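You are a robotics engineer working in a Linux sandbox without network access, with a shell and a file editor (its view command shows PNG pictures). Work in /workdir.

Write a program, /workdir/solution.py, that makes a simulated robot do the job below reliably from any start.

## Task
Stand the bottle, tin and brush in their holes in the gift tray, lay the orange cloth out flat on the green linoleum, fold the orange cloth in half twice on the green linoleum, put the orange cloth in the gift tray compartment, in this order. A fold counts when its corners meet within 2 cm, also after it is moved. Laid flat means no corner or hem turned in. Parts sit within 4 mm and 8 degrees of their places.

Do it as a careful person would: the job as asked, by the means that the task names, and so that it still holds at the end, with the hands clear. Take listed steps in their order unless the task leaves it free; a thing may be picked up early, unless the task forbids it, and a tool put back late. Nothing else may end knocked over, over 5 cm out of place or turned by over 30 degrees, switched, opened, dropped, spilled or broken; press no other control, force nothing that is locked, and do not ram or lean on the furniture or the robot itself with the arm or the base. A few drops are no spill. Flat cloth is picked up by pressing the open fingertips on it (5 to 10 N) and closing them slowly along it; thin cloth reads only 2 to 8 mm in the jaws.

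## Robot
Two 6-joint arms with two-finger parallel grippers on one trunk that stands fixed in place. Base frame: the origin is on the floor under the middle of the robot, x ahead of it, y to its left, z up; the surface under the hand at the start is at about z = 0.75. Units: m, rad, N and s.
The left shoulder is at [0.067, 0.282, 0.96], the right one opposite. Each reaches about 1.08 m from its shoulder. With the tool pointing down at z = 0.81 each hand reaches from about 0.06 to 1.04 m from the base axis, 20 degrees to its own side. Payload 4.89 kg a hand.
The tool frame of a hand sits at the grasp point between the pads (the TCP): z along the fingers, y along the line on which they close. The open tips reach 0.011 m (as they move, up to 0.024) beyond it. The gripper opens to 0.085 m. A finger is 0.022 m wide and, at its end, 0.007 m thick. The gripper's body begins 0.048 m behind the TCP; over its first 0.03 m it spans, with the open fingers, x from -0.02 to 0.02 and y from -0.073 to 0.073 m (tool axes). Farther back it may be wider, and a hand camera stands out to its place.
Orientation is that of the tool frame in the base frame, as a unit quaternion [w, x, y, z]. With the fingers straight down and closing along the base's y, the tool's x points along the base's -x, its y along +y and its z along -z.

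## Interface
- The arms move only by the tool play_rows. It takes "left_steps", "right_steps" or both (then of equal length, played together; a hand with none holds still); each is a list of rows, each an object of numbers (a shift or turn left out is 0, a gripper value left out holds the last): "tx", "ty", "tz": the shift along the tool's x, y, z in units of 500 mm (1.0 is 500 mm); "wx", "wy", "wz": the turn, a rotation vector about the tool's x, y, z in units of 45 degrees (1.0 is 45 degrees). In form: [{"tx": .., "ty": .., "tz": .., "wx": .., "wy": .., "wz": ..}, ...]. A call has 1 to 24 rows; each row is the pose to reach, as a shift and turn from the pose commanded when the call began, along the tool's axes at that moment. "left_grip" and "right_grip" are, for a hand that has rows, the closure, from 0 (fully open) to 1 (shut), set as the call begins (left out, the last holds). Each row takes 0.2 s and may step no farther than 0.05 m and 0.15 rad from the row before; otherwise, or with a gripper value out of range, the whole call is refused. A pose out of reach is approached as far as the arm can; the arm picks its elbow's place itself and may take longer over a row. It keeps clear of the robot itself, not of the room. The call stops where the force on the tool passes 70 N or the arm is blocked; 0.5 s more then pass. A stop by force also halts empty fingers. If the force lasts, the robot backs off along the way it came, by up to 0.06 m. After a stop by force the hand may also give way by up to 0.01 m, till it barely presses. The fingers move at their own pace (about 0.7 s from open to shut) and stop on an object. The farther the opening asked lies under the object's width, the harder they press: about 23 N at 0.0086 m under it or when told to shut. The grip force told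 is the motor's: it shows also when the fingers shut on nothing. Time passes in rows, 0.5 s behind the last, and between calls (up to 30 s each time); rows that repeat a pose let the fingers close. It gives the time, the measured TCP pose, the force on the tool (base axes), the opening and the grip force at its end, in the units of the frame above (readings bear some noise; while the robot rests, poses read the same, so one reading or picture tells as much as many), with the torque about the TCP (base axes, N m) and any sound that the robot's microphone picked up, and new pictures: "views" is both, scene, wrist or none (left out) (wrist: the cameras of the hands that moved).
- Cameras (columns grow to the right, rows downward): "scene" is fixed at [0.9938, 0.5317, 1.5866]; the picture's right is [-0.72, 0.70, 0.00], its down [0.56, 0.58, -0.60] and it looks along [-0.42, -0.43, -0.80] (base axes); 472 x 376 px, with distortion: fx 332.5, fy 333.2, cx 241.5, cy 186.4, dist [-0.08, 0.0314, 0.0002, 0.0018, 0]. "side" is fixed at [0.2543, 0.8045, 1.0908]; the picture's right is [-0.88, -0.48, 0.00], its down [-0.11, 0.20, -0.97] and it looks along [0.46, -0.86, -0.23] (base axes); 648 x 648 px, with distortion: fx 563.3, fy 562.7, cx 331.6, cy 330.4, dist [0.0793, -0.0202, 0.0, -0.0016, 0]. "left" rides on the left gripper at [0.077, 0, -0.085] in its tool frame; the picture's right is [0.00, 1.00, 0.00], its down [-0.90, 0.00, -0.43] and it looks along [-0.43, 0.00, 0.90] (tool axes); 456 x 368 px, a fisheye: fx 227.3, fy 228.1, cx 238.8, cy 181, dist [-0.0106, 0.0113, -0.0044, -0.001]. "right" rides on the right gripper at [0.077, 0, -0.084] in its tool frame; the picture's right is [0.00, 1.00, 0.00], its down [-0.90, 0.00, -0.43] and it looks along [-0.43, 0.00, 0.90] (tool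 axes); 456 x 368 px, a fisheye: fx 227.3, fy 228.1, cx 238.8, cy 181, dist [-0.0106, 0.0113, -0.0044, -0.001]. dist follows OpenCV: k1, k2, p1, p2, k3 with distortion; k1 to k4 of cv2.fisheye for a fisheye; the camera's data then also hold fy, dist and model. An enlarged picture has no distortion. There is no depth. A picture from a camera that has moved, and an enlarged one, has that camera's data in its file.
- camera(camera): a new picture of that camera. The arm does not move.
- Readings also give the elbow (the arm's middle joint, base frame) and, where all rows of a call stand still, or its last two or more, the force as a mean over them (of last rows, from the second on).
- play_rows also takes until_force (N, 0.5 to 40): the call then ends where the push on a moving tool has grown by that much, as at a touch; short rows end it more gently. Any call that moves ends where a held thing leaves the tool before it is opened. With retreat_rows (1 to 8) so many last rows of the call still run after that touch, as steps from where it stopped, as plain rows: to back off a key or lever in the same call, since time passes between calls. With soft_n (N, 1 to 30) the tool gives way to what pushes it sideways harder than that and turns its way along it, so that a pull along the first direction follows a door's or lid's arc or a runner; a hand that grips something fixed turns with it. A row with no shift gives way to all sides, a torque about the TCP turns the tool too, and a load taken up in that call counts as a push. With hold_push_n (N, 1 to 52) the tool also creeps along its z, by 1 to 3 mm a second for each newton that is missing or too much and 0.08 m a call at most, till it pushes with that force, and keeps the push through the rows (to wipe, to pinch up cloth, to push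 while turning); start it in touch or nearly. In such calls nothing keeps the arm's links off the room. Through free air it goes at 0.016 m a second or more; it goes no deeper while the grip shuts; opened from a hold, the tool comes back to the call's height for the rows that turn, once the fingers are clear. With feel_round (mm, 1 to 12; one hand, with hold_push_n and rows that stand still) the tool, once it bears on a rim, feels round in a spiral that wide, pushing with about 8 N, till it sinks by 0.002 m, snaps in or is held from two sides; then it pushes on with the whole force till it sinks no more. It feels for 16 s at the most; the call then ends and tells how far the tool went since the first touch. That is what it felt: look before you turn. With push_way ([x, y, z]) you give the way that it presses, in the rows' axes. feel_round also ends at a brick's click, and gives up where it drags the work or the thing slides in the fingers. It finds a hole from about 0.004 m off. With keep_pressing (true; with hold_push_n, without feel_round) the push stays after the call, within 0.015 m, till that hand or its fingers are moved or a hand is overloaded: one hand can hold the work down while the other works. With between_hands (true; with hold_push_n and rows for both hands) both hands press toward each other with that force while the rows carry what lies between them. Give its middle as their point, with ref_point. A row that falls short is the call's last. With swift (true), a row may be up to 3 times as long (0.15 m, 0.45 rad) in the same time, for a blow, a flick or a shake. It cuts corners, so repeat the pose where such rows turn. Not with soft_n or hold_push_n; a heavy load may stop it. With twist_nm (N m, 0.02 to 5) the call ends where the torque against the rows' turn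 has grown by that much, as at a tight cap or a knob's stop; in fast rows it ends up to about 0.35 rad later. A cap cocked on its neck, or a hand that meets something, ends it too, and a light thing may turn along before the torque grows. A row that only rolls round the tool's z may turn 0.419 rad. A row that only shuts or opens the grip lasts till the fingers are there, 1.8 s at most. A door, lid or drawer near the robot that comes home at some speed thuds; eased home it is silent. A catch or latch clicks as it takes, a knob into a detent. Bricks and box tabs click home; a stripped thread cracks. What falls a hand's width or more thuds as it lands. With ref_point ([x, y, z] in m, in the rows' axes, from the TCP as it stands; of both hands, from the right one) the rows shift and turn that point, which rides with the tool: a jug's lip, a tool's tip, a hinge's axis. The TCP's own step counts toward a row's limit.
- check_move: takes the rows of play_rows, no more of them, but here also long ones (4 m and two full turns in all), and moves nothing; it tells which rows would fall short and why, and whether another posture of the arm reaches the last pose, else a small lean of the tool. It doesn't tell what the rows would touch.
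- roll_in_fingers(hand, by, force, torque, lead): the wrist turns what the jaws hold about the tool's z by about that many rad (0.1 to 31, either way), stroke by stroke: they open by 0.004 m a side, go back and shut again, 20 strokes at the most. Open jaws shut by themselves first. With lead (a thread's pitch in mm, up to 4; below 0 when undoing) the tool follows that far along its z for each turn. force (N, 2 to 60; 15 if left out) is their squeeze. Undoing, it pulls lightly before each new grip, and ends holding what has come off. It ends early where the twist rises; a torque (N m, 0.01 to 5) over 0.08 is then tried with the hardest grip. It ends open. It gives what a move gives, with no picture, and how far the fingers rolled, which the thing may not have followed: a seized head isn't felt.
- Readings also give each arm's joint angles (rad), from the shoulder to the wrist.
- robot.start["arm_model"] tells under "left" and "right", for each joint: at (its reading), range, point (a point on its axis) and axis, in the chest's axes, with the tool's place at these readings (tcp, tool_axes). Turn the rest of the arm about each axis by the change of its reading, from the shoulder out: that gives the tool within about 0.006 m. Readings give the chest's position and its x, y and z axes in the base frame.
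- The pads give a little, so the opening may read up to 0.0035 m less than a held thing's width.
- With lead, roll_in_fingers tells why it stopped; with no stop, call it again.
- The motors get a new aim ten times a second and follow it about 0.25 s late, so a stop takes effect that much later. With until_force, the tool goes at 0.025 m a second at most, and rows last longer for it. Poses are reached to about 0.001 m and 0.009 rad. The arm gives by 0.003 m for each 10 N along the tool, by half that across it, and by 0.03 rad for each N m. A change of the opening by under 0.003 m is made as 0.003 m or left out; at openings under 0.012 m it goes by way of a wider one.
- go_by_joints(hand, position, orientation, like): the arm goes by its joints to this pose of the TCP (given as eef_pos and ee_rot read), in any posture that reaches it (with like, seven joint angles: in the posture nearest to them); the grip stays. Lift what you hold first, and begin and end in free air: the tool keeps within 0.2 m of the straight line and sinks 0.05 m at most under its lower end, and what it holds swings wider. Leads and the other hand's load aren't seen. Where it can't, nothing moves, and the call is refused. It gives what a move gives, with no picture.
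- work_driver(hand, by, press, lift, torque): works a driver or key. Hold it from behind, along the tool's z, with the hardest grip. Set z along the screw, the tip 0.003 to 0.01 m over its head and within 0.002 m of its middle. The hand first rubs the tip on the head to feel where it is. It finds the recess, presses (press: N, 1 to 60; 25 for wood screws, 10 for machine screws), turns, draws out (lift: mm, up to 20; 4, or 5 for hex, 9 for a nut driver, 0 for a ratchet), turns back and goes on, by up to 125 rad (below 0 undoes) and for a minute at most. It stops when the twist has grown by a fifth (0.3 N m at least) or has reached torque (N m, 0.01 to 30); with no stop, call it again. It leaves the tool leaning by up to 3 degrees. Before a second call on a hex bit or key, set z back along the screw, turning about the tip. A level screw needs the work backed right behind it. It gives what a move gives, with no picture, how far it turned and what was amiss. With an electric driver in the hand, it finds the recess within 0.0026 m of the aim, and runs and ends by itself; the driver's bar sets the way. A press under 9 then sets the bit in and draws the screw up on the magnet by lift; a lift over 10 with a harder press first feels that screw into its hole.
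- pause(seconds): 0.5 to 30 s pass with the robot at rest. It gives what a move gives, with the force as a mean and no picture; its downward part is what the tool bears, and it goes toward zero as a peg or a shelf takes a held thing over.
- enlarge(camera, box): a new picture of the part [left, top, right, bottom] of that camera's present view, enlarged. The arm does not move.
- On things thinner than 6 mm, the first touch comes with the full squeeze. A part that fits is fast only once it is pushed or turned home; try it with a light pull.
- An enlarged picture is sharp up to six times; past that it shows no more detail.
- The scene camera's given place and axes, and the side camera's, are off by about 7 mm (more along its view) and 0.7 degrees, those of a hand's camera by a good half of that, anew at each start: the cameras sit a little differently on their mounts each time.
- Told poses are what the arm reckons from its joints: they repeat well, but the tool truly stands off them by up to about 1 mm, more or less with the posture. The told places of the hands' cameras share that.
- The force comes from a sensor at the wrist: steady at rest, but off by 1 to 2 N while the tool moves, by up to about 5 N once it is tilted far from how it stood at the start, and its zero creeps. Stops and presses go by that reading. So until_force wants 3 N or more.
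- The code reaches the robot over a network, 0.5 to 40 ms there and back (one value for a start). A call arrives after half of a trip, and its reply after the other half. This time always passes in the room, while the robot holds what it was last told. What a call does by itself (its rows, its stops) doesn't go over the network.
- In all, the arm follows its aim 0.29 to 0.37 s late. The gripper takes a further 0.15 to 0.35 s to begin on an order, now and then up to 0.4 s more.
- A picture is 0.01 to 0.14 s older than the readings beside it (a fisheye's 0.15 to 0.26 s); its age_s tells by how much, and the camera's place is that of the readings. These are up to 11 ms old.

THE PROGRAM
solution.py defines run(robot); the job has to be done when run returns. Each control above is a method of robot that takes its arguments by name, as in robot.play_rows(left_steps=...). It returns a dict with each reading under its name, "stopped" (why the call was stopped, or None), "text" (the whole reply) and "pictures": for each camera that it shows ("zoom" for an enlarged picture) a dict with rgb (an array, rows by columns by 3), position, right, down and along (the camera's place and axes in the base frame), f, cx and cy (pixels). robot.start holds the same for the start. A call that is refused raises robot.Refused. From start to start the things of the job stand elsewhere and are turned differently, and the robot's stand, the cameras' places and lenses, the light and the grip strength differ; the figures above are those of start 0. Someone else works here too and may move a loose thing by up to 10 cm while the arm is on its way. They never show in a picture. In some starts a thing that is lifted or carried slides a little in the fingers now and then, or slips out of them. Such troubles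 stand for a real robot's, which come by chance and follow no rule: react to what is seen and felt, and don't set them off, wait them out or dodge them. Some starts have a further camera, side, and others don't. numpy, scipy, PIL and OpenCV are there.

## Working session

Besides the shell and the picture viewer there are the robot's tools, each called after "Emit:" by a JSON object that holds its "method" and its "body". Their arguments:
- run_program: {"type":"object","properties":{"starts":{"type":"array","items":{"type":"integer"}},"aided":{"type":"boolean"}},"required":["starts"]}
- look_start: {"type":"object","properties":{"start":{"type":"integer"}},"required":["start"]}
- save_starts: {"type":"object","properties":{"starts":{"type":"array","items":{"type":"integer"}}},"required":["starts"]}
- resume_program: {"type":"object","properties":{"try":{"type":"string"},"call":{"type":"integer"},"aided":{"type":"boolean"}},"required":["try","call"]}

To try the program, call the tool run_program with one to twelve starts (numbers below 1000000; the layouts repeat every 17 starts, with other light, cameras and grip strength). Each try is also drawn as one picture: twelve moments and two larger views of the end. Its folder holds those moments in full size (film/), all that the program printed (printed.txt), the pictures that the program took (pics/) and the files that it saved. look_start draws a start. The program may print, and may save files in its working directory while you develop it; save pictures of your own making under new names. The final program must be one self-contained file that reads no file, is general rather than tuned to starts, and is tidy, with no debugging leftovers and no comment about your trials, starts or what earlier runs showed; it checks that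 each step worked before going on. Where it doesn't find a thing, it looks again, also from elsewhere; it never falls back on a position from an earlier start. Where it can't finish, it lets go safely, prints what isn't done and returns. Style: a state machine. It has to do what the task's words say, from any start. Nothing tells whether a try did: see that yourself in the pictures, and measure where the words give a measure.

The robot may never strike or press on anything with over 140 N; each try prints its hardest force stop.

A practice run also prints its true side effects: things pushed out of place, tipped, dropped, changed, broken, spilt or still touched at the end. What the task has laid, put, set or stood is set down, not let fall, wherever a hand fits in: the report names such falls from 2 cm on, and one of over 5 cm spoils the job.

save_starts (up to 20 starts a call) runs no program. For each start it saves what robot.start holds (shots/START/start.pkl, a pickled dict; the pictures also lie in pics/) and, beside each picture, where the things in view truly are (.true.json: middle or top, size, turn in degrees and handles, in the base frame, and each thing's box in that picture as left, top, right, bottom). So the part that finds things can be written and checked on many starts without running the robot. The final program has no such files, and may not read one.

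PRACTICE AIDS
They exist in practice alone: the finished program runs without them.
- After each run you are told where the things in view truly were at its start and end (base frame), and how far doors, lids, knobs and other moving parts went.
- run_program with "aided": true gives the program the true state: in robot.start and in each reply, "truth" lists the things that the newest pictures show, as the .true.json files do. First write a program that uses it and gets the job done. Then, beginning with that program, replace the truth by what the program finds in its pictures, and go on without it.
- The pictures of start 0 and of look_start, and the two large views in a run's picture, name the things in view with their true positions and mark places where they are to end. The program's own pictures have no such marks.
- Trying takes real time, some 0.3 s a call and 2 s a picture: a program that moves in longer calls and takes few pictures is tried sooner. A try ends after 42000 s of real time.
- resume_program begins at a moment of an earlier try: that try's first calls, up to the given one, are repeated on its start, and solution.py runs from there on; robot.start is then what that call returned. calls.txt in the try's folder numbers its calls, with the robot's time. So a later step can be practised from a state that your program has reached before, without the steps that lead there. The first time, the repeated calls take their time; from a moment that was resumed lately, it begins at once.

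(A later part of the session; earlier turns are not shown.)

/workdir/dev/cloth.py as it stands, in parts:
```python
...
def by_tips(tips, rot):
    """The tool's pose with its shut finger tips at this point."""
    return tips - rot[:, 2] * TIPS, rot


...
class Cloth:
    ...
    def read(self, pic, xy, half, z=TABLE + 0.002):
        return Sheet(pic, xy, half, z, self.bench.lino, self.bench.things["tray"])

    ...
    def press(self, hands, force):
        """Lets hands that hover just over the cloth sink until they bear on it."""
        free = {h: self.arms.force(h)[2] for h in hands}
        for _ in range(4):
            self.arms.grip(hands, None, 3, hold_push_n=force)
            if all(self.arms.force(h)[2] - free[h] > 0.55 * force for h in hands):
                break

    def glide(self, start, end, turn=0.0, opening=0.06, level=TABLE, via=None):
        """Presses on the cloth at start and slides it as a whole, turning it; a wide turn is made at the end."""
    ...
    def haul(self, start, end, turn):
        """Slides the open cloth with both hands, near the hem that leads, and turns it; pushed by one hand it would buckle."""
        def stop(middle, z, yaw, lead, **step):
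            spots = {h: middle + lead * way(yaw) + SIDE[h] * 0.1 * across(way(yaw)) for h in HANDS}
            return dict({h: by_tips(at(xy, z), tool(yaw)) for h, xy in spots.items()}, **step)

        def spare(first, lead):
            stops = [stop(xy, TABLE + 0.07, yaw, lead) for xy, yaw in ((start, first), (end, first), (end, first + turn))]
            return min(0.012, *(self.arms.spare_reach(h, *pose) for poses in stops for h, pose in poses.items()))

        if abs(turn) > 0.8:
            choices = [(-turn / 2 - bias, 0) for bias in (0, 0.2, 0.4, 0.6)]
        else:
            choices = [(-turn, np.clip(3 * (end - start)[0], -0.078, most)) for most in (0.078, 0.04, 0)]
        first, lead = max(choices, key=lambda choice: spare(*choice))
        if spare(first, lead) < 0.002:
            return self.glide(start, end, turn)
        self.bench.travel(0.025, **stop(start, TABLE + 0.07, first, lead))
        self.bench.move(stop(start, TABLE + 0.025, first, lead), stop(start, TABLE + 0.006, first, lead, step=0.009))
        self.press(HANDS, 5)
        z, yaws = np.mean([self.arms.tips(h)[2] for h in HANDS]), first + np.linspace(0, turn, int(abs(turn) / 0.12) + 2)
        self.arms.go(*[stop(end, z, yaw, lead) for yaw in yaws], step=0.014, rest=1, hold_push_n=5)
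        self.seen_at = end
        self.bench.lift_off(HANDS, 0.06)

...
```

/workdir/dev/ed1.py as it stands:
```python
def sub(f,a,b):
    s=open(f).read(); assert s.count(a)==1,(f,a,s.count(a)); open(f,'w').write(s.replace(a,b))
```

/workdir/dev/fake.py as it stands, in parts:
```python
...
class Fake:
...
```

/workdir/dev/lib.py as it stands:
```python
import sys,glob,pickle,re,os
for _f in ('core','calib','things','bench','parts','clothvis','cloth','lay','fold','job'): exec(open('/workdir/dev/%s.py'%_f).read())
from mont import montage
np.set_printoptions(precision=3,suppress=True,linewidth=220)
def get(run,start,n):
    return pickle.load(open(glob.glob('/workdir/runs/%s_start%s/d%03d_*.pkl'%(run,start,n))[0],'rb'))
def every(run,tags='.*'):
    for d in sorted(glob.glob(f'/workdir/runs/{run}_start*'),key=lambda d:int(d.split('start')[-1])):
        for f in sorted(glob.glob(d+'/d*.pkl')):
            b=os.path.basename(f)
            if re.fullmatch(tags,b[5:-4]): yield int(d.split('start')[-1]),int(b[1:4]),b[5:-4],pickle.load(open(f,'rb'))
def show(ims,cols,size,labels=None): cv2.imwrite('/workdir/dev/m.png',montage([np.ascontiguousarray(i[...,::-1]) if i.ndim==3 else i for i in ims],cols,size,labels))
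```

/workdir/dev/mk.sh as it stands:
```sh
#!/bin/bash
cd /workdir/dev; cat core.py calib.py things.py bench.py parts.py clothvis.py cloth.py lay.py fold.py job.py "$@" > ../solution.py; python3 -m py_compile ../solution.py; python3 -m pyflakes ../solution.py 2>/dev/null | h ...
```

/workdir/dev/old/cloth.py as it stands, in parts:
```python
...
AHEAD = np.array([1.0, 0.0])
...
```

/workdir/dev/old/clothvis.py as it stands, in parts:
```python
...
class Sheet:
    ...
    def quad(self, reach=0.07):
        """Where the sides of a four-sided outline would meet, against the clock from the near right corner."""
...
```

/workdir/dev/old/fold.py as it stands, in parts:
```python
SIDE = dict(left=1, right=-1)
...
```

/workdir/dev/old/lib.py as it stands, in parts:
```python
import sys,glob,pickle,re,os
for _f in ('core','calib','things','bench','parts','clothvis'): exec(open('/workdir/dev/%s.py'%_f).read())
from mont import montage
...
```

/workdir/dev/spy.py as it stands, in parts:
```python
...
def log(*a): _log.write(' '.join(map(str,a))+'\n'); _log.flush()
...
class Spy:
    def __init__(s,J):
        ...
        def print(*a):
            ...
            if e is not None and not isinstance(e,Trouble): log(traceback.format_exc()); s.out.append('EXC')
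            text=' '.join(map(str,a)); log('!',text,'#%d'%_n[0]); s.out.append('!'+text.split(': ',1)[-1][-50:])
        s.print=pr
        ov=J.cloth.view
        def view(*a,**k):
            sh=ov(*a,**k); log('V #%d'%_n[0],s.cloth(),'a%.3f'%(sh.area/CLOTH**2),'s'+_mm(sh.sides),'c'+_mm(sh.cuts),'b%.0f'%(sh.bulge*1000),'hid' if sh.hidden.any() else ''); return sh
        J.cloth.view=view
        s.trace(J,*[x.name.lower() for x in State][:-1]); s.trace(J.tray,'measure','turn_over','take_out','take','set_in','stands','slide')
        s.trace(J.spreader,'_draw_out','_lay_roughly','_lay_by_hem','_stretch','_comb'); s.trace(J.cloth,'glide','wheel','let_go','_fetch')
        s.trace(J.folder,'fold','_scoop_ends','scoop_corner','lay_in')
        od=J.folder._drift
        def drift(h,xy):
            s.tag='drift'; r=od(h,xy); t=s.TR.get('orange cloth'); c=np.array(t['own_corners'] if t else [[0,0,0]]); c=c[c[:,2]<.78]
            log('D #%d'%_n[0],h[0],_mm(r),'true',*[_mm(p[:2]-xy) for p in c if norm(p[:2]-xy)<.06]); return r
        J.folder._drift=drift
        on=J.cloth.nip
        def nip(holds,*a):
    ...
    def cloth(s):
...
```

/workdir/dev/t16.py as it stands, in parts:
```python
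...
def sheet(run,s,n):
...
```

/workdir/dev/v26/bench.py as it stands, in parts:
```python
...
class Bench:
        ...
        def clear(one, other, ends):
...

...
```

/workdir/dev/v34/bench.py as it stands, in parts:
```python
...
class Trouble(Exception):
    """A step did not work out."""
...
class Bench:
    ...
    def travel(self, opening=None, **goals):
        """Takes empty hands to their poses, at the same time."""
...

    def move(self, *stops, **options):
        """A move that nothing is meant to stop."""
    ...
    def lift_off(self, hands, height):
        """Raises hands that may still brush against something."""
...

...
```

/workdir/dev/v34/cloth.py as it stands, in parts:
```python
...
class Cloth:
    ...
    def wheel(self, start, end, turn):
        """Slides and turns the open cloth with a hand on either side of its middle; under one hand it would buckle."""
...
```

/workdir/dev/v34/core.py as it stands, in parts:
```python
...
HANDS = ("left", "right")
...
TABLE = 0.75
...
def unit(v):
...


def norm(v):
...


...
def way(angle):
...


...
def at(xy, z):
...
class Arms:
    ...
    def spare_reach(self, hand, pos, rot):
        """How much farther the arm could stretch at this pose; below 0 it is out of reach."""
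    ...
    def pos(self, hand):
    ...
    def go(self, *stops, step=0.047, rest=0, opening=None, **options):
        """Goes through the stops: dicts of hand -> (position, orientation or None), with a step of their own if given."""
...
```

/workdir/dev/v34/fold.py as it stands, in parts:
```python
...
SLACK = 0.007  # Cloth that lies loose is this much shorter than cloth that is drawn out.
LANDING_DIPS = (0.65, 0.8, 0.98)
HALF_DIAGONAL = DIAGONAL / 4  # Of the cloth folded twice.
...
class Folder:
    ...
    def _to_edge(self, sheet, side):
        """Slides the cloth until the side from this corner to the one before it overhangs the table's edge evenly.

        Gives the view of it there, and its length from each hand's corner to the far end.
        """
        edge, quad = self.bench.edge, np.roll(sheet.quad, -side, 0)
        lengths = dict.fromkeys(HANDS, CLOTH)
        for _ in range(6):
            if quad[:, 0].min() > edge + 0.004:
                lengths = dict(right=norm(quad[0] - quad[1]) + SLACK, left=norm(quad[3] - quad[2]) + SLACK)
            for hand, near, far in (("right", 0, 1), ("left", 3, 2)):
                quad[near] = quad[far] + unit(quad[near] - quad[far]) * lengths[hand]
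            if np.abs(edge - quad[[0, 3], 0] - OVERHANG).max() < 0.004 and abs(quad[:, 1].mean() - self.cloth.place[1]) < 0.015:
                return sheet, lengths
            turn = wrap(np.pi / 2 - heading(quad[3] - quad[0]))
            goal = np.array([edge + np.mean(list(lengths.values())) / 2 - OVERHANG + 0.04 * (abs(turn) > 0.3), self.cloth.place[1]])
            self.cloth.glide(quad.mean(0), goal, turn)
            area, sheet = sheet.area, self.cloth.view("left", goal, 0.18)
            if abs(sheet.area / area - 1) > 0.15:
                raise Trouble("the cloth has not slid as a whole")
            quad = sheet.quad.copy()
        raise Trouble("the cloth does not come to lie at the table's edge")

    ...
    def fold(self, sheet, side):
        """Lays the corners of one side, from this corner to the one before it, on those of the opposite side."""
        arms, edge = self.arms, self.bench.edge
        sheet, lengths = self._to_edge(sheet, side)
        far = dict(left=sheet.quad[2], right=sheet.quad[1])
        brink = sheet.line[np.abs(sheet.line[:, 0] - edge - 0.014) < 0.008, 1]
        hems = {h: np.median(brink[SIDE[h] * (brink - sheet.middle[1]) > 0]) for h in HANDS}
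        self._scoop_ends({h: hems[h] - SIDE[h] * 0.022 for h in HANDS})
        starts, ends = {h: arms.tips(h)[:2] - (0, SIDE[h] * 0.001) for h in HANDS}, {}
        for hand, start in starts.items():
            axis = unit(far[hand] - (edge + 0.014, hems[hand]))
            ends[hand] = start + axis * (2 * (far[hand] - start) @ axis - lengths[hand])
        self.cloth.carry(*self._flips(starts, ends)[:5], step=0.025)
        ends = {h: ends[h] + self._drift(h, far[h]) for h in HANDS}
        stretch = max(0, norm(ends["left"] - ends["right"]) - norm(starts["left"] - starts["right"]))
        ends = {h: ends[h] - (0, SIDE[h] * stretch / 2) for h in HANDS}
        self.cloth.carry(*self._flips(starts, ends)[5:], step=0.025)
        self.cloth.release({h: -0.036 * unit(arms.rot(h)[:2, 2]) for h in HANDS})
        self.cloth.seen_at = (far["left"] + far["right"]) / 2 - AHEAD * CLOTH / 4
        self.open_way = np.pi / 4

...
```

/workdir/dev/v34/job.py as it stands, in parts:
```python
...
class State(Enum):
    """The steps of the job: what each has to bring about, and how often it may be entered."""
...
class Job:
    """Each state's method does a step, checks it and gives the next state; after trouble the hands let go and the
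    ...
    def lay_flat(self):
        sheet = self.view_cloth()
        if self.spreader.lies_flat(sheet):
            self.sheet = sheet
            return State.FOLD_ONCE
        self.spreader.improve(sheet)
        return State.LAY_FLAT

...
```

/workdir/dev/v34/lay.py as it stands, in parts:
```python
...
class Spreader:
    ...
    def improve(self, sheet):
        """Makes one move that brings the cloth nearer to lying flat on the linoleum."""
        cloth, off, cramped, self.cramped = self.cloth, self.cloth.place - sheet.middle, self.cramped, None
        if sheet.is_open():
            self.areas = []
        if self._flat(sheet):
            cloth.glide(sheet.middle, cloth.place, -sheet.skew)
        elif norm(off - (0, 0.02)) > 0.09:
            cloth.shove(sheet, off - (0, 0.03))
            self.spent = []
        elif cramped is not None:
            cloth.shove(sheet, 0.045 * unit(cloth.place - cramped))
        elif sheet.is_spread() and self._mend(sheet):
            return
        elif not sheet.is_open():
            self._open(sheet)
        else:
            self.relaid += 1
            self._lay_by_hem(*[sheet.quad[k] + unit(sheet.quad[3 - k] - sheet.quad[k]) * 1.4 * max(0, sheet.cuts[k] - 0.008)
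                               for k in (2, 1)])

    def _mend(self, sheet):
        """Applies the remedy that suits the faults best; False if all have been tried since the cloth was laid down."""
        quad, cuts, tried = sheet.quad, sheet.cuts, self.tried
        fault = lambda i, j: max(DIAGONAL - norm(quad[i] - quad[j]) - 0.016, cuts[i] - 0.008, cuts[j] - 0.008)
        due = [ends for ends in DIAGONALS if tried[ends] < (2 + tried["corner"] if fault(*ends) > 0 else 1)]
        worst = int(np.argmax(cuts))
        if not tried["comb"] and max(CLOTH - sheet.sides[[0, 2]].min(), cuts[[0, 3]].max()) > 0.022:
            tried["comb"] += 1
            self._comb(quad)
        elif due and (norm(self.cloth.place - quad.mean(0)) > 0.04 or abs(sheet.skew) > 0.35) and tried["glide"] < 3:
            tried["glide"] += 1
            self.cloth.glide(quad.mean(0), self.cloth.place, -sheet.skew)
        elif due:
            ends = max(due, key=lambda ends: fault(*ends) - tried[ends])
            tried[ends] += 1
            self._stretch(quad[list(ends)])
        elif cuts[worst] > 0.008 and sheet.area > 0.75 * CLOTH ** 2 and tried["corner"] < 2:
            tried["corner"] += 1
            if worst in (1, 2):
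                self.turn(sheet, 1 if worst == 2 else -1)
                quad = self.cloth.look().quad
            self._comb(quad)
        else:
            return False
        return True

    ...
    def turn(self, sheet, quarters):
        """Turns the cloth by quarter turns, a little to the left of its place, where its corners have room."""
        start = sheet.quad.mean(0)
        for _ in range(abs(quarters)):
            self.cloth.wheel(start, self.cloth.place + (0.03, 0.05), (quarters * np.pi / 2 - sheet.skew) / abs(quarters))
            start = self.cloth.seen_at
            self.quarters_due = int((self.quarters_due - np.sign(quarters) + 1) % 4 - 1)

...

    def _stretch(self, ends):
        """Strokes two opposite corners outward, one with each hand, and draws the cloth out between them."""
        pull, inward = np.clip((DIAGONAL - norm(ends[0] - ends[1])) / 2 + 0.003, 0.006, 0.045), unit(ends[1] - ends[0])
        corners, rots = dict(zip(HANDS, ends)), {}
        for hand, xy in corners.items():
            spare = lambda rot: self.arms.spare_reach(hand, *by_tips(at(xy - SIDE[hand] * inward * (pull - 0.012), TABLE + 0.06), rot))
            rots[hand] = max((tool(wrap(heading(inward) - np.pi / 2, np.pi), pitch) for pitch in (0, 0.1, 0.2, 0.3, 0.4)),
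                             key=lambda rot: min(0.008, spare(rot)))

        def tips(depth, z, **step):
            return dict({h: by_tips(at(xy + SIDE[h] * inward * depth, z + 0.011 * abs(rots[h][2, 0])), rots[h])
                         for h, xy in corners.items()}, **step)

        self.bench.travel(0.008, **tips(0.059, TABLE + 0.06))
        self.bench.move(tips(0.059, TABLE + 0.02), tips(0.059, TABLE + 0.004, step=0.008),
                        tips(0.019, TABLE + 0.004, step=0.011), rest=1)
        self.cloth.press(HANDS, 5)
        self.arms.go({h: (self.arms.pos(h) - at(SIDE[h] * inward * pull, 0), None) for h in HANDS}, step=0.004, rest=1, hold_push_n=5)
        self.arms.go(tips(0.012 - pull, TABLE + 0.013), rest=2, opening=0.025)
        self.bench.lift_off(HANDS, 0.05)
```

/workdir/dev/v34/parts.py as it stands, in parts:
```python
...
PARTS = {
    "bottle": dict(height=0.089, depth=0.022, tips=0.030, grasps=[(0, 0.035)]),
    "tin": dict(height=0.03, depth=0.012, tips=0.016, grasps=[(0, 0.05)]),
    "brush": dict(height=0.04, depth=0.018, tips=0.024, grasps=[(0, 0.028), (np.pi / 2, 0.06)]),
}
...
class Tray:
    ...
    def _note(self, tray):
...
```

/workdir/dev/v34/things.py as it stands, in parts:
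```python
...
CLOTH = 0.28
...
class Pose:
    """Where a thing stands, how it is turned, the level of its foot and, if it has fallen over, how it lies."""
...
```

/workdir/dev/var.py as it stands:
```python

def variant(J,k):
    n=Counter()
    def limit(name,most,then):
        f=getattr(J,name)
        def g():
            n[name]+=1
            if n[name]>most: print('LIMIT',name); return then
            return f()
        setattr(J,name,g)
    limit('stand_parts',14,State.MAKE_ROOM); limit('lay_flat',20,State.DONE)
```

```bash
cd /workdir/dev; export PYTHONPATH=$PYTHONPATH:/workdir/dev:/workdir; cat > e36.py <<'EOF'
from ed1 import sub
sub('cloth.py','''        def spare(first, lead):
            stops = [stop(xy, TABLE + 0.07, yaw, lead) for xy, yaw in ((start, first), (end, first), (end, first + turn))]
            return min(0.012, *(self.arms.spare_reach(h, *pose) for poses in stops for h, pose in poses.items()))

        if abs(turn) > 0.8:
            choices = [(-turn / 2 - bias, 0) for bias in (0, 0.2, 0.4, 0.6)]
        else:
            choices = [(-turn, np.clip(3 * (end - start)[0], -0.078, most)) for most in (0.078, 0.04, 0)]
''','''        def spare(first, lead):
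            stops = [stop(xy, TABLE + 0.07, yaw, lead) for xy, yaw in ((start, first), (via, first), (end, first + turn))]
            return min(0.02, *(self.arms.spare_reach(h, *pose) for poses in stops for h, pose in poses.items()))

        if abs(turn) > 0.8:
            via, choices = end, [(-turn / 2 - bias, 0) for bias in (0, 0.2, 0.4, 0.6)]
        else:
            via, choices = start, [(-turn, np.clip(5 * (end - start)[0], -0.078, most)) for most in (0.078, 0.04, 0)]
''')
sub('cloth.py','''        z, yaws = np.mean([self.arms.tips(h)[2] for h in HANDS]), first + np.linspace(0, turn, int(abs(turn) / 0.12) + 2)
        self.arms.go(*[stop(end, z, yaw, lead) for yaw in yaws], step=0.014, rest=1, hold_push_n=5)
''','''        z, shares = np.mean([self.arms.tips(h)[2] for h in HANDS]), np.linspace(0, 1, int(abs(turn) / 0.12) + 2)
        self.arms.go(*[stop(via + (end - via) * t, z, first + turn * t, lead) for t in shares], step=0.014, rest=1, hold_push_n=5)
''')
sub('lay.py','cloth.glide(sheet.middle, cloth.place, -sheet.skew)','cloth.haul(sheet.middle, cloth.place, -sheet.skew)')
sub('lay.py','''and tried["glide"] < 3:
            tried["glide"] += 1
            self.cloth.glide(quad.mean(0), self.cloth.place, -sheet.skew)''','''and tried["haul"] < 3:
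            tried["haul"] += 1
            self.cloth.haul(quad.mean(0), self.cloth.place, -sheet.skew)''')
sub('lay.py','self.cloth.wheel(','self.cloth.haul(')
sub('lay.py','self._stretch(quad[list(ends)])','self._stretch(quad[list(ends)], cuts[list(ends)])')
sub('lay.py','''    def _stretch(self, ends):
        """Strokes two opposite corners outward, one with each hand, and draws the cloth out between them."""''','''    def _stretch(self, ends, cuts):
        """Draws the cloth out between two opposite corners, one under each hand; one that is turned in is stroked open."""''')
s=open('lay.py').read()
a=s.index('        def tips(depth, z, **step):')
s=s[:a]+'''        def tips(hands, depth, z, **step):
            return dict({h: by_tips(at(corners[h] + SIDE[h] * inward * depth, TABLE + z + 0.011 * abs(rots[h][2, 0])), rots[h])
                         for h in hands}, **step)

        self.bench.travel(0.008, **tips(HANDS, 0.05, 0.06))
        for cut, hand in sorted(zip(cuts, HANDS)):
            depth, z = (0.059, 0.004) if cut > 0.007 else (0.04, 0.016)
            self.bench.move(tips([hand], depth, z + 0.016), tips([hand], depth, z, step=0.008),
                            tips([hand], 0.019, 0.004, step=0.011), rest=1)
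            self.cloth.press([hand], 5)
        self.arms.go({h: (self.arms.pos(h) - at(SIDE[h] * inward * pull, 0), None) for h in HANDS}, step=0.004, rest=1, hold_push_n=5)
        self.arms.go(tips(HANDS, 0.012 - pull, 0.013), rest=2, opening=0.025)
        self.bench.lift_off(HANDS, 0.05)
'''
open('lay.py','w').write(s)
sub('fold.py','''            for hand, near, far in (("right", 0, 1), ("left", 3, 2)):
                quad[near] = quad[far] + unit(quad[near] - quad[far]) * lengths[hand]
''','''            for hand, near, far in (("right", 0, 1), ("left", 3, 2)):
                seen, quad[near] = quad[near, 0], quad[far] + unit(quad[near] - quad[far]) * lengths[hand]
                if seen > max(quad[near, 0] + 0.018, edge + 0.004):
                    raise Trouble("the cloth has buckled")
''')
sub('fold.py','''            self.cloth.glide(quad.mean(0), goal, turn)
''','''            if norm(quad[3] - quad[0]) > 0.75 * CLOTH:
                self.cloth.haul(quad.mean(0), goal, turn)
            else:
                lead = 0.07 * (abs(turn) < 0.3 and goal[0] < quad[:, 0].mean())
                self.cloth.glide(quad.mean(0) - lead * way(-turn), goal - lead * AHEAD, turn)
''')
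sub('fold.py','''        hems = {h: np.median(brink[SIDE[h] * (brink - sheet.middle[1]) > 0]) for h in HANDS}
''','''        hems = {h: brink[np.abs(brink - far[h][1]) < 0.03] for h in HANDS}
        if min(map(len, hems.values())) < 5:
            raise Trouble("the cloth does not hang squarely over the table's edge")
        hems = {h: np.median(ys) for h, ys in hems.items()}
''')
sub('fold.py','''axis * (2 * (far[hand] - start) @ axis - lengths[hand])''','''axis * (2 * (far[hand] - start) @ axis - lengths[hand] + CREEP)''')
sub('fold.py','''LANDING_DIPS =''','''CREEP = 0.003  # A fold draws its upper layer back by this much as it settles.
LANDING_DIPS =''')
sub('job.py','''            self.sheet = sheet
            return State.FOLD_ONCE
''','''            self.sheet = sheet
            self.spreader.tried.clear()
            return State.FOLD_ONCE
''')
sub('spy.py',"'glide','wheel'","'glide','haul'")
EOF
python3 e36.py && ./mk.sh spy.py var.py && python3 dry.py | tail -5; python3 t49.py | tail -30; cat t49.py
```

```text
V #190 lo0.29 top50 z(1,1,1,1) pair(148,148) all(209,209) a0.261 s(105,207,100,230) c(4,35,22,16) b38 
> glide (742,416) (709,129) #190 c603 t577
! LIMIT lay_flat #190
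END 591.800000000001 lo0.29 top50 z(1,1,1,1) pair(148,148) all(209,209)
t was. !the tray is no longer where it was. !the tray is no longer where it was. !the tray is no longer where it was. !the tray is no longer where it was. !the tray is no longer where it was. !the tray is no longer where it was. !the tray is no longer where it was. !LIMIT stand_parts !LIMIT lay_flat lo0.29 top50 z(1,1,1,1) pair(148,148) all(209,209)
032 63 42 -12 ['_stretch', '_stretch', '_stretch', '_lay_by_hem', 'turn'] 0
032 71 47 -7 ['_stretch', '_stretch', '_stretch', '_comb', 'glide', '_stretch', '_comb', 'glide', '_stretch', '_lay_by_hem', 'turn'] 0
032 66 44 -5 ['_comb', 'glide', '_stretch', '_stretch', '_stretch', '_stretch', '_lay_by_hem', 'turn'] 0
032 66 47 0 ['_stretch', '_stretch', '_stretch', 'turn', '_comb', 'glide', '_stretch', 'turn', '_comb', 'glide', '_stretch', '_lay_by_hem', 'turn'] 0
028 70 61 -1 ['_comb', 'glide', '_stretch', '_stretch', '_stretch', '_stretch', '_lay_by_hem', 'turn'] 0
032 67 48 13 ['_comb', 'glide', '_stretch', '_stretch', '_stretch', '_stretch', '_lay_by_hem', 'turn'] 0
032 66 52 -2 ['_comb', 'glide', '_stretch', '_stretch', '_stretch', '_stretch', 'turn', '_comb', 'glide', '_stretch', '_stretch', 'turn', '_comb', 'glide', '_stretch', '_stretch', '_lay_by_hem', 'turn'] 0
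028 74 104 0 ['_comb', 'glide', '_stretch', '_stretch', '_stretch', '_stretch', '_comb', 'glide', '_stretch', '_stretch', '_comb', 'glide', '_stretch', '_stretch', '_lay_by_hem', 'turn'] 0
from t16 import *
for run,st,n in (('032',63,42),('032',71,47),('032',66,44),('032',66,47),('028',70,61),('032',67,48),('032',66,52),('028',74,104)):
  r=Fake(7); J=Job(r); B=J.bench; r.A=B.arms; B.lino=get(run,st,n)['lino']; B.edge=B.lino[0]-.209; C=J.cloth; S=J.spreader
  B.eyes.tint={h:np.array([-.3,.1,5]) for h in HANDS}
  B.things['tray']=Pose(B.lino+(0,-0.33),np.radians(-90)); J.tray.filled=list(PARTS); J.tray._note(B.things['tray'])
  sh=sheet(run,st,n); C.seen_at=sh.middle; C.look=lambda:sh; out=[]; S.quarters_due=2
  for o,ns in((S,('_comb','_stretch','turn','_lay_by_hem','_lay_roughly')),(C,('glide',))):
    for k in ns:
      def w(*a,_f=getattr(o,k),_k=k,**kw): out.append(_k); return _f(*a,**kw)
      setattr(o,k,w)
  while not any('lay' in x for x in out): S.improve(sh)
  S.turn(sh,2); print(run,st,n,round(np.degrees(sh.skew)),out,S.quarters_due)
```

```bash
cd /workdir/dev; export PYTHONPATH=$PYTHONPATH:/workdir/dev:/workdir; cat > e37.py <<'EOF'
from ed1 import sub
sub('fold.py','''            if quad[:, 0].min() > edge + 0.004:
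                lengths = dict(right=norm(quad[0] - quad[1]) + SLACK, left=norm(quad[3] - quad[2]) + SLACK)
            for hand, near, far in (("right", 0, 1), ("left", 3, 2)):
                seen, quad[near] = quad[near, 0], quad[far] + unit(quad[near] - quad[far]) * lengths[hand]
                if seen > max(quad[near, 0] + 0.018, edge + 0.004):
                    raise Trouble("the cloth has buckled")
''','''            for hand, near, far in (("right", 0, 1), ("left", 3, 2)):
                if quad[near, 0] > edge + 0.004:
                    if norm(quad[near] - quad[far]) < lengths[hand] - 0.026:
                        raise Trouble("the cloth has buckled")
                    lengths[hand] = norm(quad[near] - quad[far]) + SLACK
                quad[near] = quad[far] + unit(quad[near] - quad[far]) * lengths[hand]
''')
EOF
python3 e37.py && ./mk.sh spy.py var.py; cat > t52.py <<'EOF'
from t16 import *
# exercises fold 1 and 2 on recorded views
for run,st,ns in (('034',71,None),('034',63,None),('034',74,None)):
  L=open(f'/workdir/runs/{run}_start{st}/log.txt').read().split('\n'); seq=[];cur=None;last=None
  for l in L:
    if l.startswith('V'):
      last=int(l.split()[1][1:])
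      if cur is not None: cur.append(last)
    if l.startswith('> fold #') : cur=[last]; seq.append(cur)
    if l.startswith('> _scoop_ends'): cur=None
  for k,ns in enumerate(seq[-2:]):
    r=Fake(7); J=Job(r); B=J.bench; r.A=B.arms; B.lino=get(run,st,ns[0])['lino']; B.edge=B.lino[0]-.209; C=J.cloth
    B.eyes.tint={h:np.array([-.3,.1,5]) for h in HANDS}
    B.things['tray']=Pose(B.lino+(0,-0.4),np.radians(-90)); J.tray.filled=list(PARTS); J.tray._note(B.things['tray'])
    sh=[sheet(run,st,n) for n in ns]; it=iter(sh[1:]); C.seen_at=sh[0].middle; C.view=lambda *a:next(it); out=[]
    for n in('glide','haul'):
      def w(*a,_f=getattr(C,n),_k=n,**kw): out.append((_k,*[np.round(x,3) for x in a])); return _f(*a,**kw)
      setattr(C,n,w)
    C.check_hold=lambda:None; J.folder._drift=lambda *a:np.zeros(2)
    try: J.folder.fold(sh[0],0 if k==0 or sh[0].sides[0]>sh[0].sides[1] else 3)
    except Exception as e: out.append(repr(e))
    print(st,ns,out)
EOF
python3 t52.py
```

```text
71 [48, 49] [('haul', array([0.73, 0.21]), array([0.65, 0.16]), np.float64(0.038))]
71 [53, 54, 55] [('glide', array([0.72, 0.16]), array([0.69, 0.16]), np.float64(1.583)), ('glide', array([0.62, 0.16]), array([0.58, 0.16]), np.float64(0.054))]
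63 [46, 47, 48] [('haul', array([0.78, 0.16]), array([0.69, 0.11]), np.float64(0.017)), ('haul', array([0.7 , 0.11]), array([0.69, 0.11]), np.float64(0.004))]
63 [52, 53, 54] [('glide', array([0.77, 0.11]), array([0.73, 0.11]), np.float64(1.568)), ('glide', array([0.67, 0.11]), array([0.62, 0.11]), np.float64(0.082)), ('glide', array([0.63, 0.11]), array([0.62, 0.11]), np.float64(0.006)), 'StopIteration()']
74 [56, 57] [('haul', array([0.73, 0.21]), array([0.64, 0.16]), np.float64(0.026))]
74 [61, 62, 63] [('glide', array([0.71, 0.17]), array([0.69, 0.16]), np.float64(1.547)), ('glide', array([0.62, 0.17]), array([0.57, 0.16]), np.float64(0.07))]
```

```bash
cd /workdir/dev; export PYTHONPATH=$PYTHONPATH:/workdir/dev:/workdir; sed -i 's/np.clip(5 \* (end - start)\[0\]/np.clip(20 * (end - start)[0]/' cloth.py; ./mk.sh spy.py var.py; python3 - <<'EOF'
from lib import *
for n in (52,53,54):
    sh=sheet('034',63,n); print(np.round(sh.quad-(get('034',63,n)['lino'][0]-.209,0),4).tolist())
EOF
grep -n 'glide' ../runs/034_start63/log.txt | tail -6
```

```text
227:> glide (781,156) (693,106) #46 c156 t251
235:> glide (696,110) (693,106) #47 c163 t261
261:> glide (768,107) (736,106) #52 c186 t293
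269:> glide (737,107) (694,106) #53 c193 t303
293:> glide (769,99) (691,118) #58 c215 t336
302:> glide (692,118) (634,118) #59 c223 t352Traceback (most recent call last):
  File "<stdin>", line 3, in <module>
NameError: name 'sheet' is not defined. Did you mean: 'Sheet'?
```

```bash
cd /workdir/dev; export PYTHONPATH=$PYTHONPATH:/workdir/dev:/workdir; python3 - <<'EOF'
from t16 import *
for n in (52,53,54):
    sh=sheet('034',63,n); print(np.round(sh.quad-(get('034',63,n)['lino'][0]-.209,0),4).tolist())
EOF
```

```text
[[0.1245, -0.0352], [0.2596, -0.0348], [0.2554, 0.2412], [0.1178, 0.2409]]
[[0.0203, 0.0465], [0.2933, 0.0307], [0.3034, 0.1657], [0.0315, 0.1827]]
[[-0.014, 0.0357], [0.2581, 0.0408], [0.2581, 0.1766], [-0.0131, 0.1735]]
```

Emit:
{"method": "run_program", "body": {"starts": [66,65,71,74,63,60], "aided": true}}

```text
start 66: the program ran to its end; ended at 461 s after 291 calls; force stops 0; side effects: none; picture: runs/035_start66/film.png
truly, at the start (base frame, m): oak gift tray middle [0.887, -0.164, 0.765], turned -60.0 degrees; oil bottle middle [0.66, -0.454, 0.794], turned -52.0 degrees; beeswax tin middle [0.635, -0.208, 0.765], turned -97.0 degrees; wax brush middle [0.614, -0.313, 0.77], turned -85.0 degrees; orange cloth middle [0.774, 0.293, 0.765], its own corners [[0.708, 0.229, 0.751], [0.761, 0.281, 0.751], [0.811, 0.406, 0.751], [0.807, 0.226, 0.751]], 27% lying open; green linoleum top [0.79, 0.02, 0.75], turned -90.0 degrees; gift tray compartment top [0.915, -0.147, 0.755], turned -60.0 degrees; walnut finial middle [0.77, -0.58, 0.993], turned -90.0 degrees; chair spindle middle [0.77, -0.61, 0.904], turned -90.0 degrees; crest rail middle [0.77, -0.64, 0.968], turned -90.0 degrees; chair spindle middle [0.77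, -0.64, 0.904], turned -90.0 degrees; doll chair middle [0.72, -0.64, 0.871], turned -90.0 degrees
truly, at the end (base frame, m): oak gift tray middle [0.874, -0.17, 0.765], turned -60.0 degrees; oil bottle middle [0.751, -0.161, 0.802], turned -52.0 degrees; beeswax tin middle [0.784, -0.215, 0.783], turned -131.0 degrees; wax brush middle [0.821, -0.277, 0.782], turned -60.0 degrees; orange cloth middle [0.897, -0.151, 0.759], its own corners [[0.807, -0.129, 0.758], [0.807, -0.132, 0.758], [0.805, -0.133, 0.756], [0.811, -0.134, 0.761]], 27% lying open; green linoleum top [0.79, 0.02, 0.75], turned -90.0 degrees; gift tray compartment top [0.903, -0.153, 0.755], turned -60.0 degrees; walnut finial middle [0.77, -0.58, 0.993], turned -90.0 degrees; chair spindle middle [0.77, -0.61, 0.904], turned -90.0 degrees; crest rail middle [0.77, -0.64, 0.968], turned -90.0 degrees; chair spindle middle [0.77, -0.64, 0.904], turned -90.0 degrees; doll chair middle [0.72, -0.64, 0.871], turned -90.0 degrees
!the brush has been moved. lo0.27 top20 z(8,8,6,11) pair(7,6) all(8,6)

start 65: the program ran to its end; ended at 661 s after 405 calls; force stops 0; side effects: none; picture: runs/035_start65/film.png
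truly, at the start (base frame, m): oak gift tray middle [0.789, -0.339, 0.765], turned -106.0 degrees; oil bottle middle [0.579, -0.561, 0.794], turned 179.0 degrees; beeswax tin middle [0.567, -0.346, 0.765], turned -45.0 degrees; wax brush middle [0.661, -0.53, 0.77], turned -13.0 degrees; orange cloth middle [0.733, 0.209, 0.767], its own corners [[0.663, 0.153, 0.751], [0.723, 0.195, 0.751], [0.801, 0.31, 0.751], [0.733, 0.153, 0.766]], 20% lying open; green linoleum top [0.74, -0.08, 0.75], turned -90.0 degrees; gift tray compartment top [0.821, -0.348, 0.755], turned -106.0 degrees; walnut finial middle [0.72, -0.68, 0.993], turned -90.0 degrees; chair spindle middle [0.72, -0.71, 0.904], turned -90.0 degrees; crest rail middle [0.72, -0.74, 0.968], turned -90.0 degrees; chair spindle middle [0.72, -0.74, 0.904], turned -90.0 degrees; doll chair middle [0.67, -0.74, 0.871], turned -90.0 degrees; chair spindle middle [0.72, -0.77, 0.904], turned -90.0 degrees; scrap tray middle [0.91, -0.57, 0.765], turned -90.0 degrees
truly, at the end (base frame, m): oak gift tray middle [0.793, -0.353, 0.765], turned -111.0 degrees; oil bottle middle [0.724, -0.253, 0.802], turned 173.0 degrees; beeswax tin middle [0.701, -0.31, 0.783], turned 7.0 degrees; wax brush middle [0.675, -0.377, 0.782], turned 69.0 degrees; orange cloth middle [0.809, -0.368, 0.759], its own corners [[0.727, -0.404, 0.761], [0.729, -0.413, 0.765], [0.73, -0.417, 0.761], [0.733, -0.406, 0.774]], 27% lying open; green linoleum top [0.74, -0.08, 0.75], turned -90.0 degrees; gift tray compartment top [0.824, -0.365, 0.755], turned -111.0 degrees; walnut finial middle [0.72, -0.68, 0.993], turned -90.0 degrees; chair spindle middle [0.72, -0.71, 0.904], turned -90.0 degrees; crest rail middle [0.72, -0.74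, 0.968], turned -90.0 degrees; chair spindle middle [0.72, -0.74, 0.904], turned -90.0 degrees; doll chair middle [0.67, -0.74, 0.871], turned -90.0 degrees
 lo0.27 top24 z(11,15,11,24) pair(14,6) all(17,13)

start 71: the program ran to its end; ended at 424 s after 281 calls; force stops 0; side effects: none; picture: runs/035_start71/film.png
truly, at the start (base frame, m): oak gift tray middle [0.831, -0.155, 0.765], turned 76.0 degrees; oil bottle middle [0.584, -0.274, 0.794], turned -34.0 degrees; beeswax tin middle [0.6, -0.101, 0.765], turned -102.0 degrees; wax brush middle [0.573, -0.195, 0.77], turned 106.0 degrees; orange cloth middle [0.765, 0.367, 0.769], its own corners [[0.683, 0.302, 0.751], [0.753, 0.35, 0.751], [0.79, 0.477, 0.751], [0.797, 0.303, 0.751]], 22% lying open; green linoleum top [0.74, 0.12, 0.75], turned -90.0 degrees; gift tray compartment top [0.799, -0.147, 0.755], turned 76.0 degrees; walnut finial middle [0.72, -0.48, 0.993], turned -90.0 degrees; chair spindle middle [0.72, -0.51, 0.904], turned -90.0 degrees; crest rail middle [0.72, -0.54, 0.968], turned -90.0 degrees; chair spindle middle [0.72, -0.54, 0.904], turned -90.0 degrees; doll chair middle [0.67, -0.54, 0.871], turned -90.0 degrees
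truly, at the end (base frame, m): oak gift tray middle [0.833, -0.16, 0.765], turned 77.0 degrees; oil bottle middle [0.914, -0.252, 0.802], turned 17.0 degrees; beeswax tin middle [0.928, -0.191, 0.783], turned -66.0 degrees; wax brush middle [0.945, -0.12, 0.782], turned -103.0 degrees; orange cloth middle [0.796, -0.154, 0.759], its own corners [[0.717, -0.203, 0.761], [0.719, -0.205, 0.756], [0.718, -0.203, 0.756], [0.721, -0.203, 0.763]], 26% lying open; green linoleum top [0.74, 0.12, 0.75], turned -90.0 degrees; gift tray compartment top [0.8, -0.152, 0.755], turned 77.0 degrees; walnut finial middle [0.72, -0.48, 0.993], turned -90.0 degrees; chair spindle middle [0.72, -0.51, 0.904], turned -90.0 degrees; crest rail middle [0.72, -0.54, 0.968], turned -90.0 degrees; chair spindle middle [0.72, -0.54, 0.904], turned -90.0 degrees; doll chair middle [0.67, -0.54, 0.871], turned -90.0 degrees
 lo0.26 top21 z(11,6,6,13) pair(4,4) all(8,4)

start 74: the program ran to its end; ended at 454 s after 287 calls; force stops 0; side effects: none; picture: runs/035_start74/film.png
truly, at the start (base frame, m): oak gift tray middle [0.881, -0.116, 0.765], turned -87.0 degrees; oil bottle middle [0.622, -0.321, 0.794], turned -168.0 degrees; beeswax tin middle [0.667, -0.159, 0.765], turned 9.0 degrees; wax brush middle [0.598, -0.24, 0.77], turned 80.0 degrees; orange cloth middle [0.73, 0.358, 0.766], its own corners [[0.649, 0.317, 0.751], [0.72, 0.345, 0.751], [0.816, 0.448, 0.751], [0.727, 0.291, 0.765]], 22% lying open; green linoleum top [0.74, 0.12, 0.75], turned -90.0 degrees; gift tray compartment top [0.914, -0.114, 0.755], turned -87.0 degrees; walnut finial middle [0.72, -0.48, 0.993], turned -90.0 degrees; crest rail middle [0.72, -0.54, 0.968], turned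 -90.0 degrees; chair spindle middle [0.72, -0.51, 0.904], turned -90.0 degrees; chair spindle middle [0.72, -0.54, 0.904], turned -90.0 degrees; doll chair middle [0.67, -0.54, 0.871], turned -90.0 degrees; walnut finial middle [0.72, -0.6, 0.993], turned -90.0 degrees; chair spindle middle [0.72, -0.57, 0.904], turned -90.0 degrees
truly, at the end (base frame, m): oak gift tray middle [0.874, -0.131, 0.765], turned -91.0 degrees; oil bottle middle [0.776, -0.06, 0.802], turned -139.0 degrees; beeswax tin middle [0.774, -0.122, 0.783], turned 78.0 degrees; wax brush middle [0.772, -0.195, 0.782], turned 88.0 degrees; orange cloth middle [0.901, -0.127, 0.759], its own corners [[0.836, -0.06, 0.759], [0.836, -0.061, 0.757], [0.838, -0.062, 0.756], [0.838, -0.065, 0.766]], 26% lying open; green linoleum top [0.74, 0.12, 0.75], turned -90.0 degrees; gift tray compartment top [0.907, -0.132, 0.755], turned -91.0 degrees; walnut finial middle [0.72, -0.48, 0.993], turned -90.0 degrees; chair spindle middle [0.72, -0.51, 0.904], turned -90.0 degrees; crest rail middle [0.72, -0.54, 0.968], turned -90.0 degrees; chair spindle middle [0.72, -0.54, 0.904], turned -90.0 degrees; doll chair middle [0.67, -0.54, 0.871], turned -90.0 degrees
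!the brush has been moved. lo0.26 top20 z(9,7,6,16) pair(9,5) all(10,5)

start 63: the program ran to its end; ended at 422 s after 281 calls; force stops 0; side effects: none; picture: runs/035_start63/film.png
truly, at the start (base frame, m): oak gift tray middle [0.87, -0.138, 0.765], turned -101.0 degrees; oil bottle middle [0.653, -0.317, 0.794], turned -25.0 degrees; beeswax tin middle [0.659, -0.147, 0.765], turned -86.0 degrees; wax brush middle [0.657, -0.219, 0.77], turned -157.0 degrees; orange cloth middle [0.84, 0.368, 0.769], its own corners [[0.75, 0.315, 0.751], [0.842, 0.351, 0.751], [0.905, 0.47, 0.751], [0.821, 0.31, 0.777]], 21% lying open; green linoleum top [0.79, 0.07, 0.75], turned -90.0 degrees; gift tray compartment top [0.902, -0.144, 0.755], turned -101.0 degrees; walnut finial middle [0.77, -0.53, 0.993], turned -90.0 degrees
truly, at the end (base frame, m): oak gift tray middle [0.87, -0.138, 0.765], turned -101.0 degrees; oil bottle middle [0.784, -0.05, 0.802], turned -26.0 degrees; beeswax tin middle [0.772, -0.111, 0.783], turned 17.0 degrees; wax brush middle [0.759, -0.183, 0.782], turned -101.0 degrees; orange cloth middle [0.899, -0.138, 0.76], its own corners [[0.849, -0.063, 0.762], [0.846, -0.062, 0.761], [0.847, -0.065, 0.756], [0.847, -0.065, 0.764]], 25% lying open; green linoleum top [0.79, 0.07, 0.75], turned -90.0 degrees; gift tray compartment top [0.902, -0.144, 0.755], turned -101.0 degrees; walnut finial middle [0.77, -0.53, 0.993], turned -90.0 degrees; chair spindle middle [0.77, -0.56, 0.904], turned -90.0 degrees; crest rail middle [0.77, -0.59, 0.968], turned -90.0 degrees; chair spindle middle [0.77, -0.59, 0.904], turned -90.0 degrees; doll chair middle [0.72, -0.59, 0.871], turned -90.0 degrees
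 lo0.25 top32 z(12,11,6,14) pair(6,3) all(8,3)

start 60: the program ran to its end; ended at 520 s after 318 calls; force stops 0; side effects: none; picture: runs/035_start60/film.png
truly, at the start (base frame, m): oak gift tray middle [0.875, -0.2, 0.765], turned -110.0 degrees; oil bottle middle [0.61, -0.365, 0.794], turned -140.0 degrees; beeswax tin middle [0.619, -0.485, 0.765], turned 117.0 degrees; wax brush middle [0.662, -0.21, 0.77], turned 81.0 degrees; orange cloth middle [0.804, 0.293, 0.766], its own corners [[0.739, 0.235, 0.751], [0.8, 0.278, 0.751], [0.852, 0.399, 0.751], [0.827, 0.224, 0.751]], 27% lying open; green linoleum top [0.74, 0.02, 0.75], turned -90.0 degrees; gift tray compartment top [0.906, -0.211, 0.755], turned -110.0 degrees; walnut finial middle [0.72, -0.58, 0.993], turned -90.0 degrees; chair spindle middle [0.72, -0.61, 0.904], turned -90.0 degrees; crest rail middle [0.72, -0.64, 0.968], turned -90.0 degrees; chair spindle middle [0.72, -0.64, 0.904], turned -90.0 degrees; doll chair middle [0.67, -0.64, 0.871], turned -90.0 degrees; chair spindle middle [0.72, -0.67, 0.904], turned -90.0 degrees
truly, at the end (base frame, m): oak gift tray middle [0.878, -0.209, 0.765], turned -116.0 degrees; oil bottle middle [0.818, -0.102, 0.802], turned -147.0 degrees; beeswax tin middle [0.792, -0.158, 0.783], turned 114.0 degrees; wax brush middle [0.76, -0.224, 0.782], turned 64.0 degrees; orange cloth middle [0.909, -0.233, 0.759], its own corners [[0.944, -0.318, 0.758], [0.947, -0.316, 0.758], [0.949, -0.319, 0.756], [0.942, -0.313, 0.76]], 27% lying open; green linoleum top [0.74, 0.02, 0.75], turned -90.0 degrees; gift tray compartment top [0.908, -0.224, 0.755], turned -116.0 degrees; walnut finial middle [0.72, -0.58, 0.993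], turned -90.0 degrees; chair spindle middle [0.72, -0.61, 0.904], turned -90.0 degrees; crest rail middle [0.72, -0.64, 0.968], turned -90.0 degrees; chair spindle middle [0.72, -0.64, 0.904], turned -90.0 degrees; doll chair middle [0.67, -0.64, 0.871], turned -90.0 degrees
! tool; the commanded pose is now the measured one. lo0.27 top21 z(8,8,6,10) pair(6,5) all(10,9)
```

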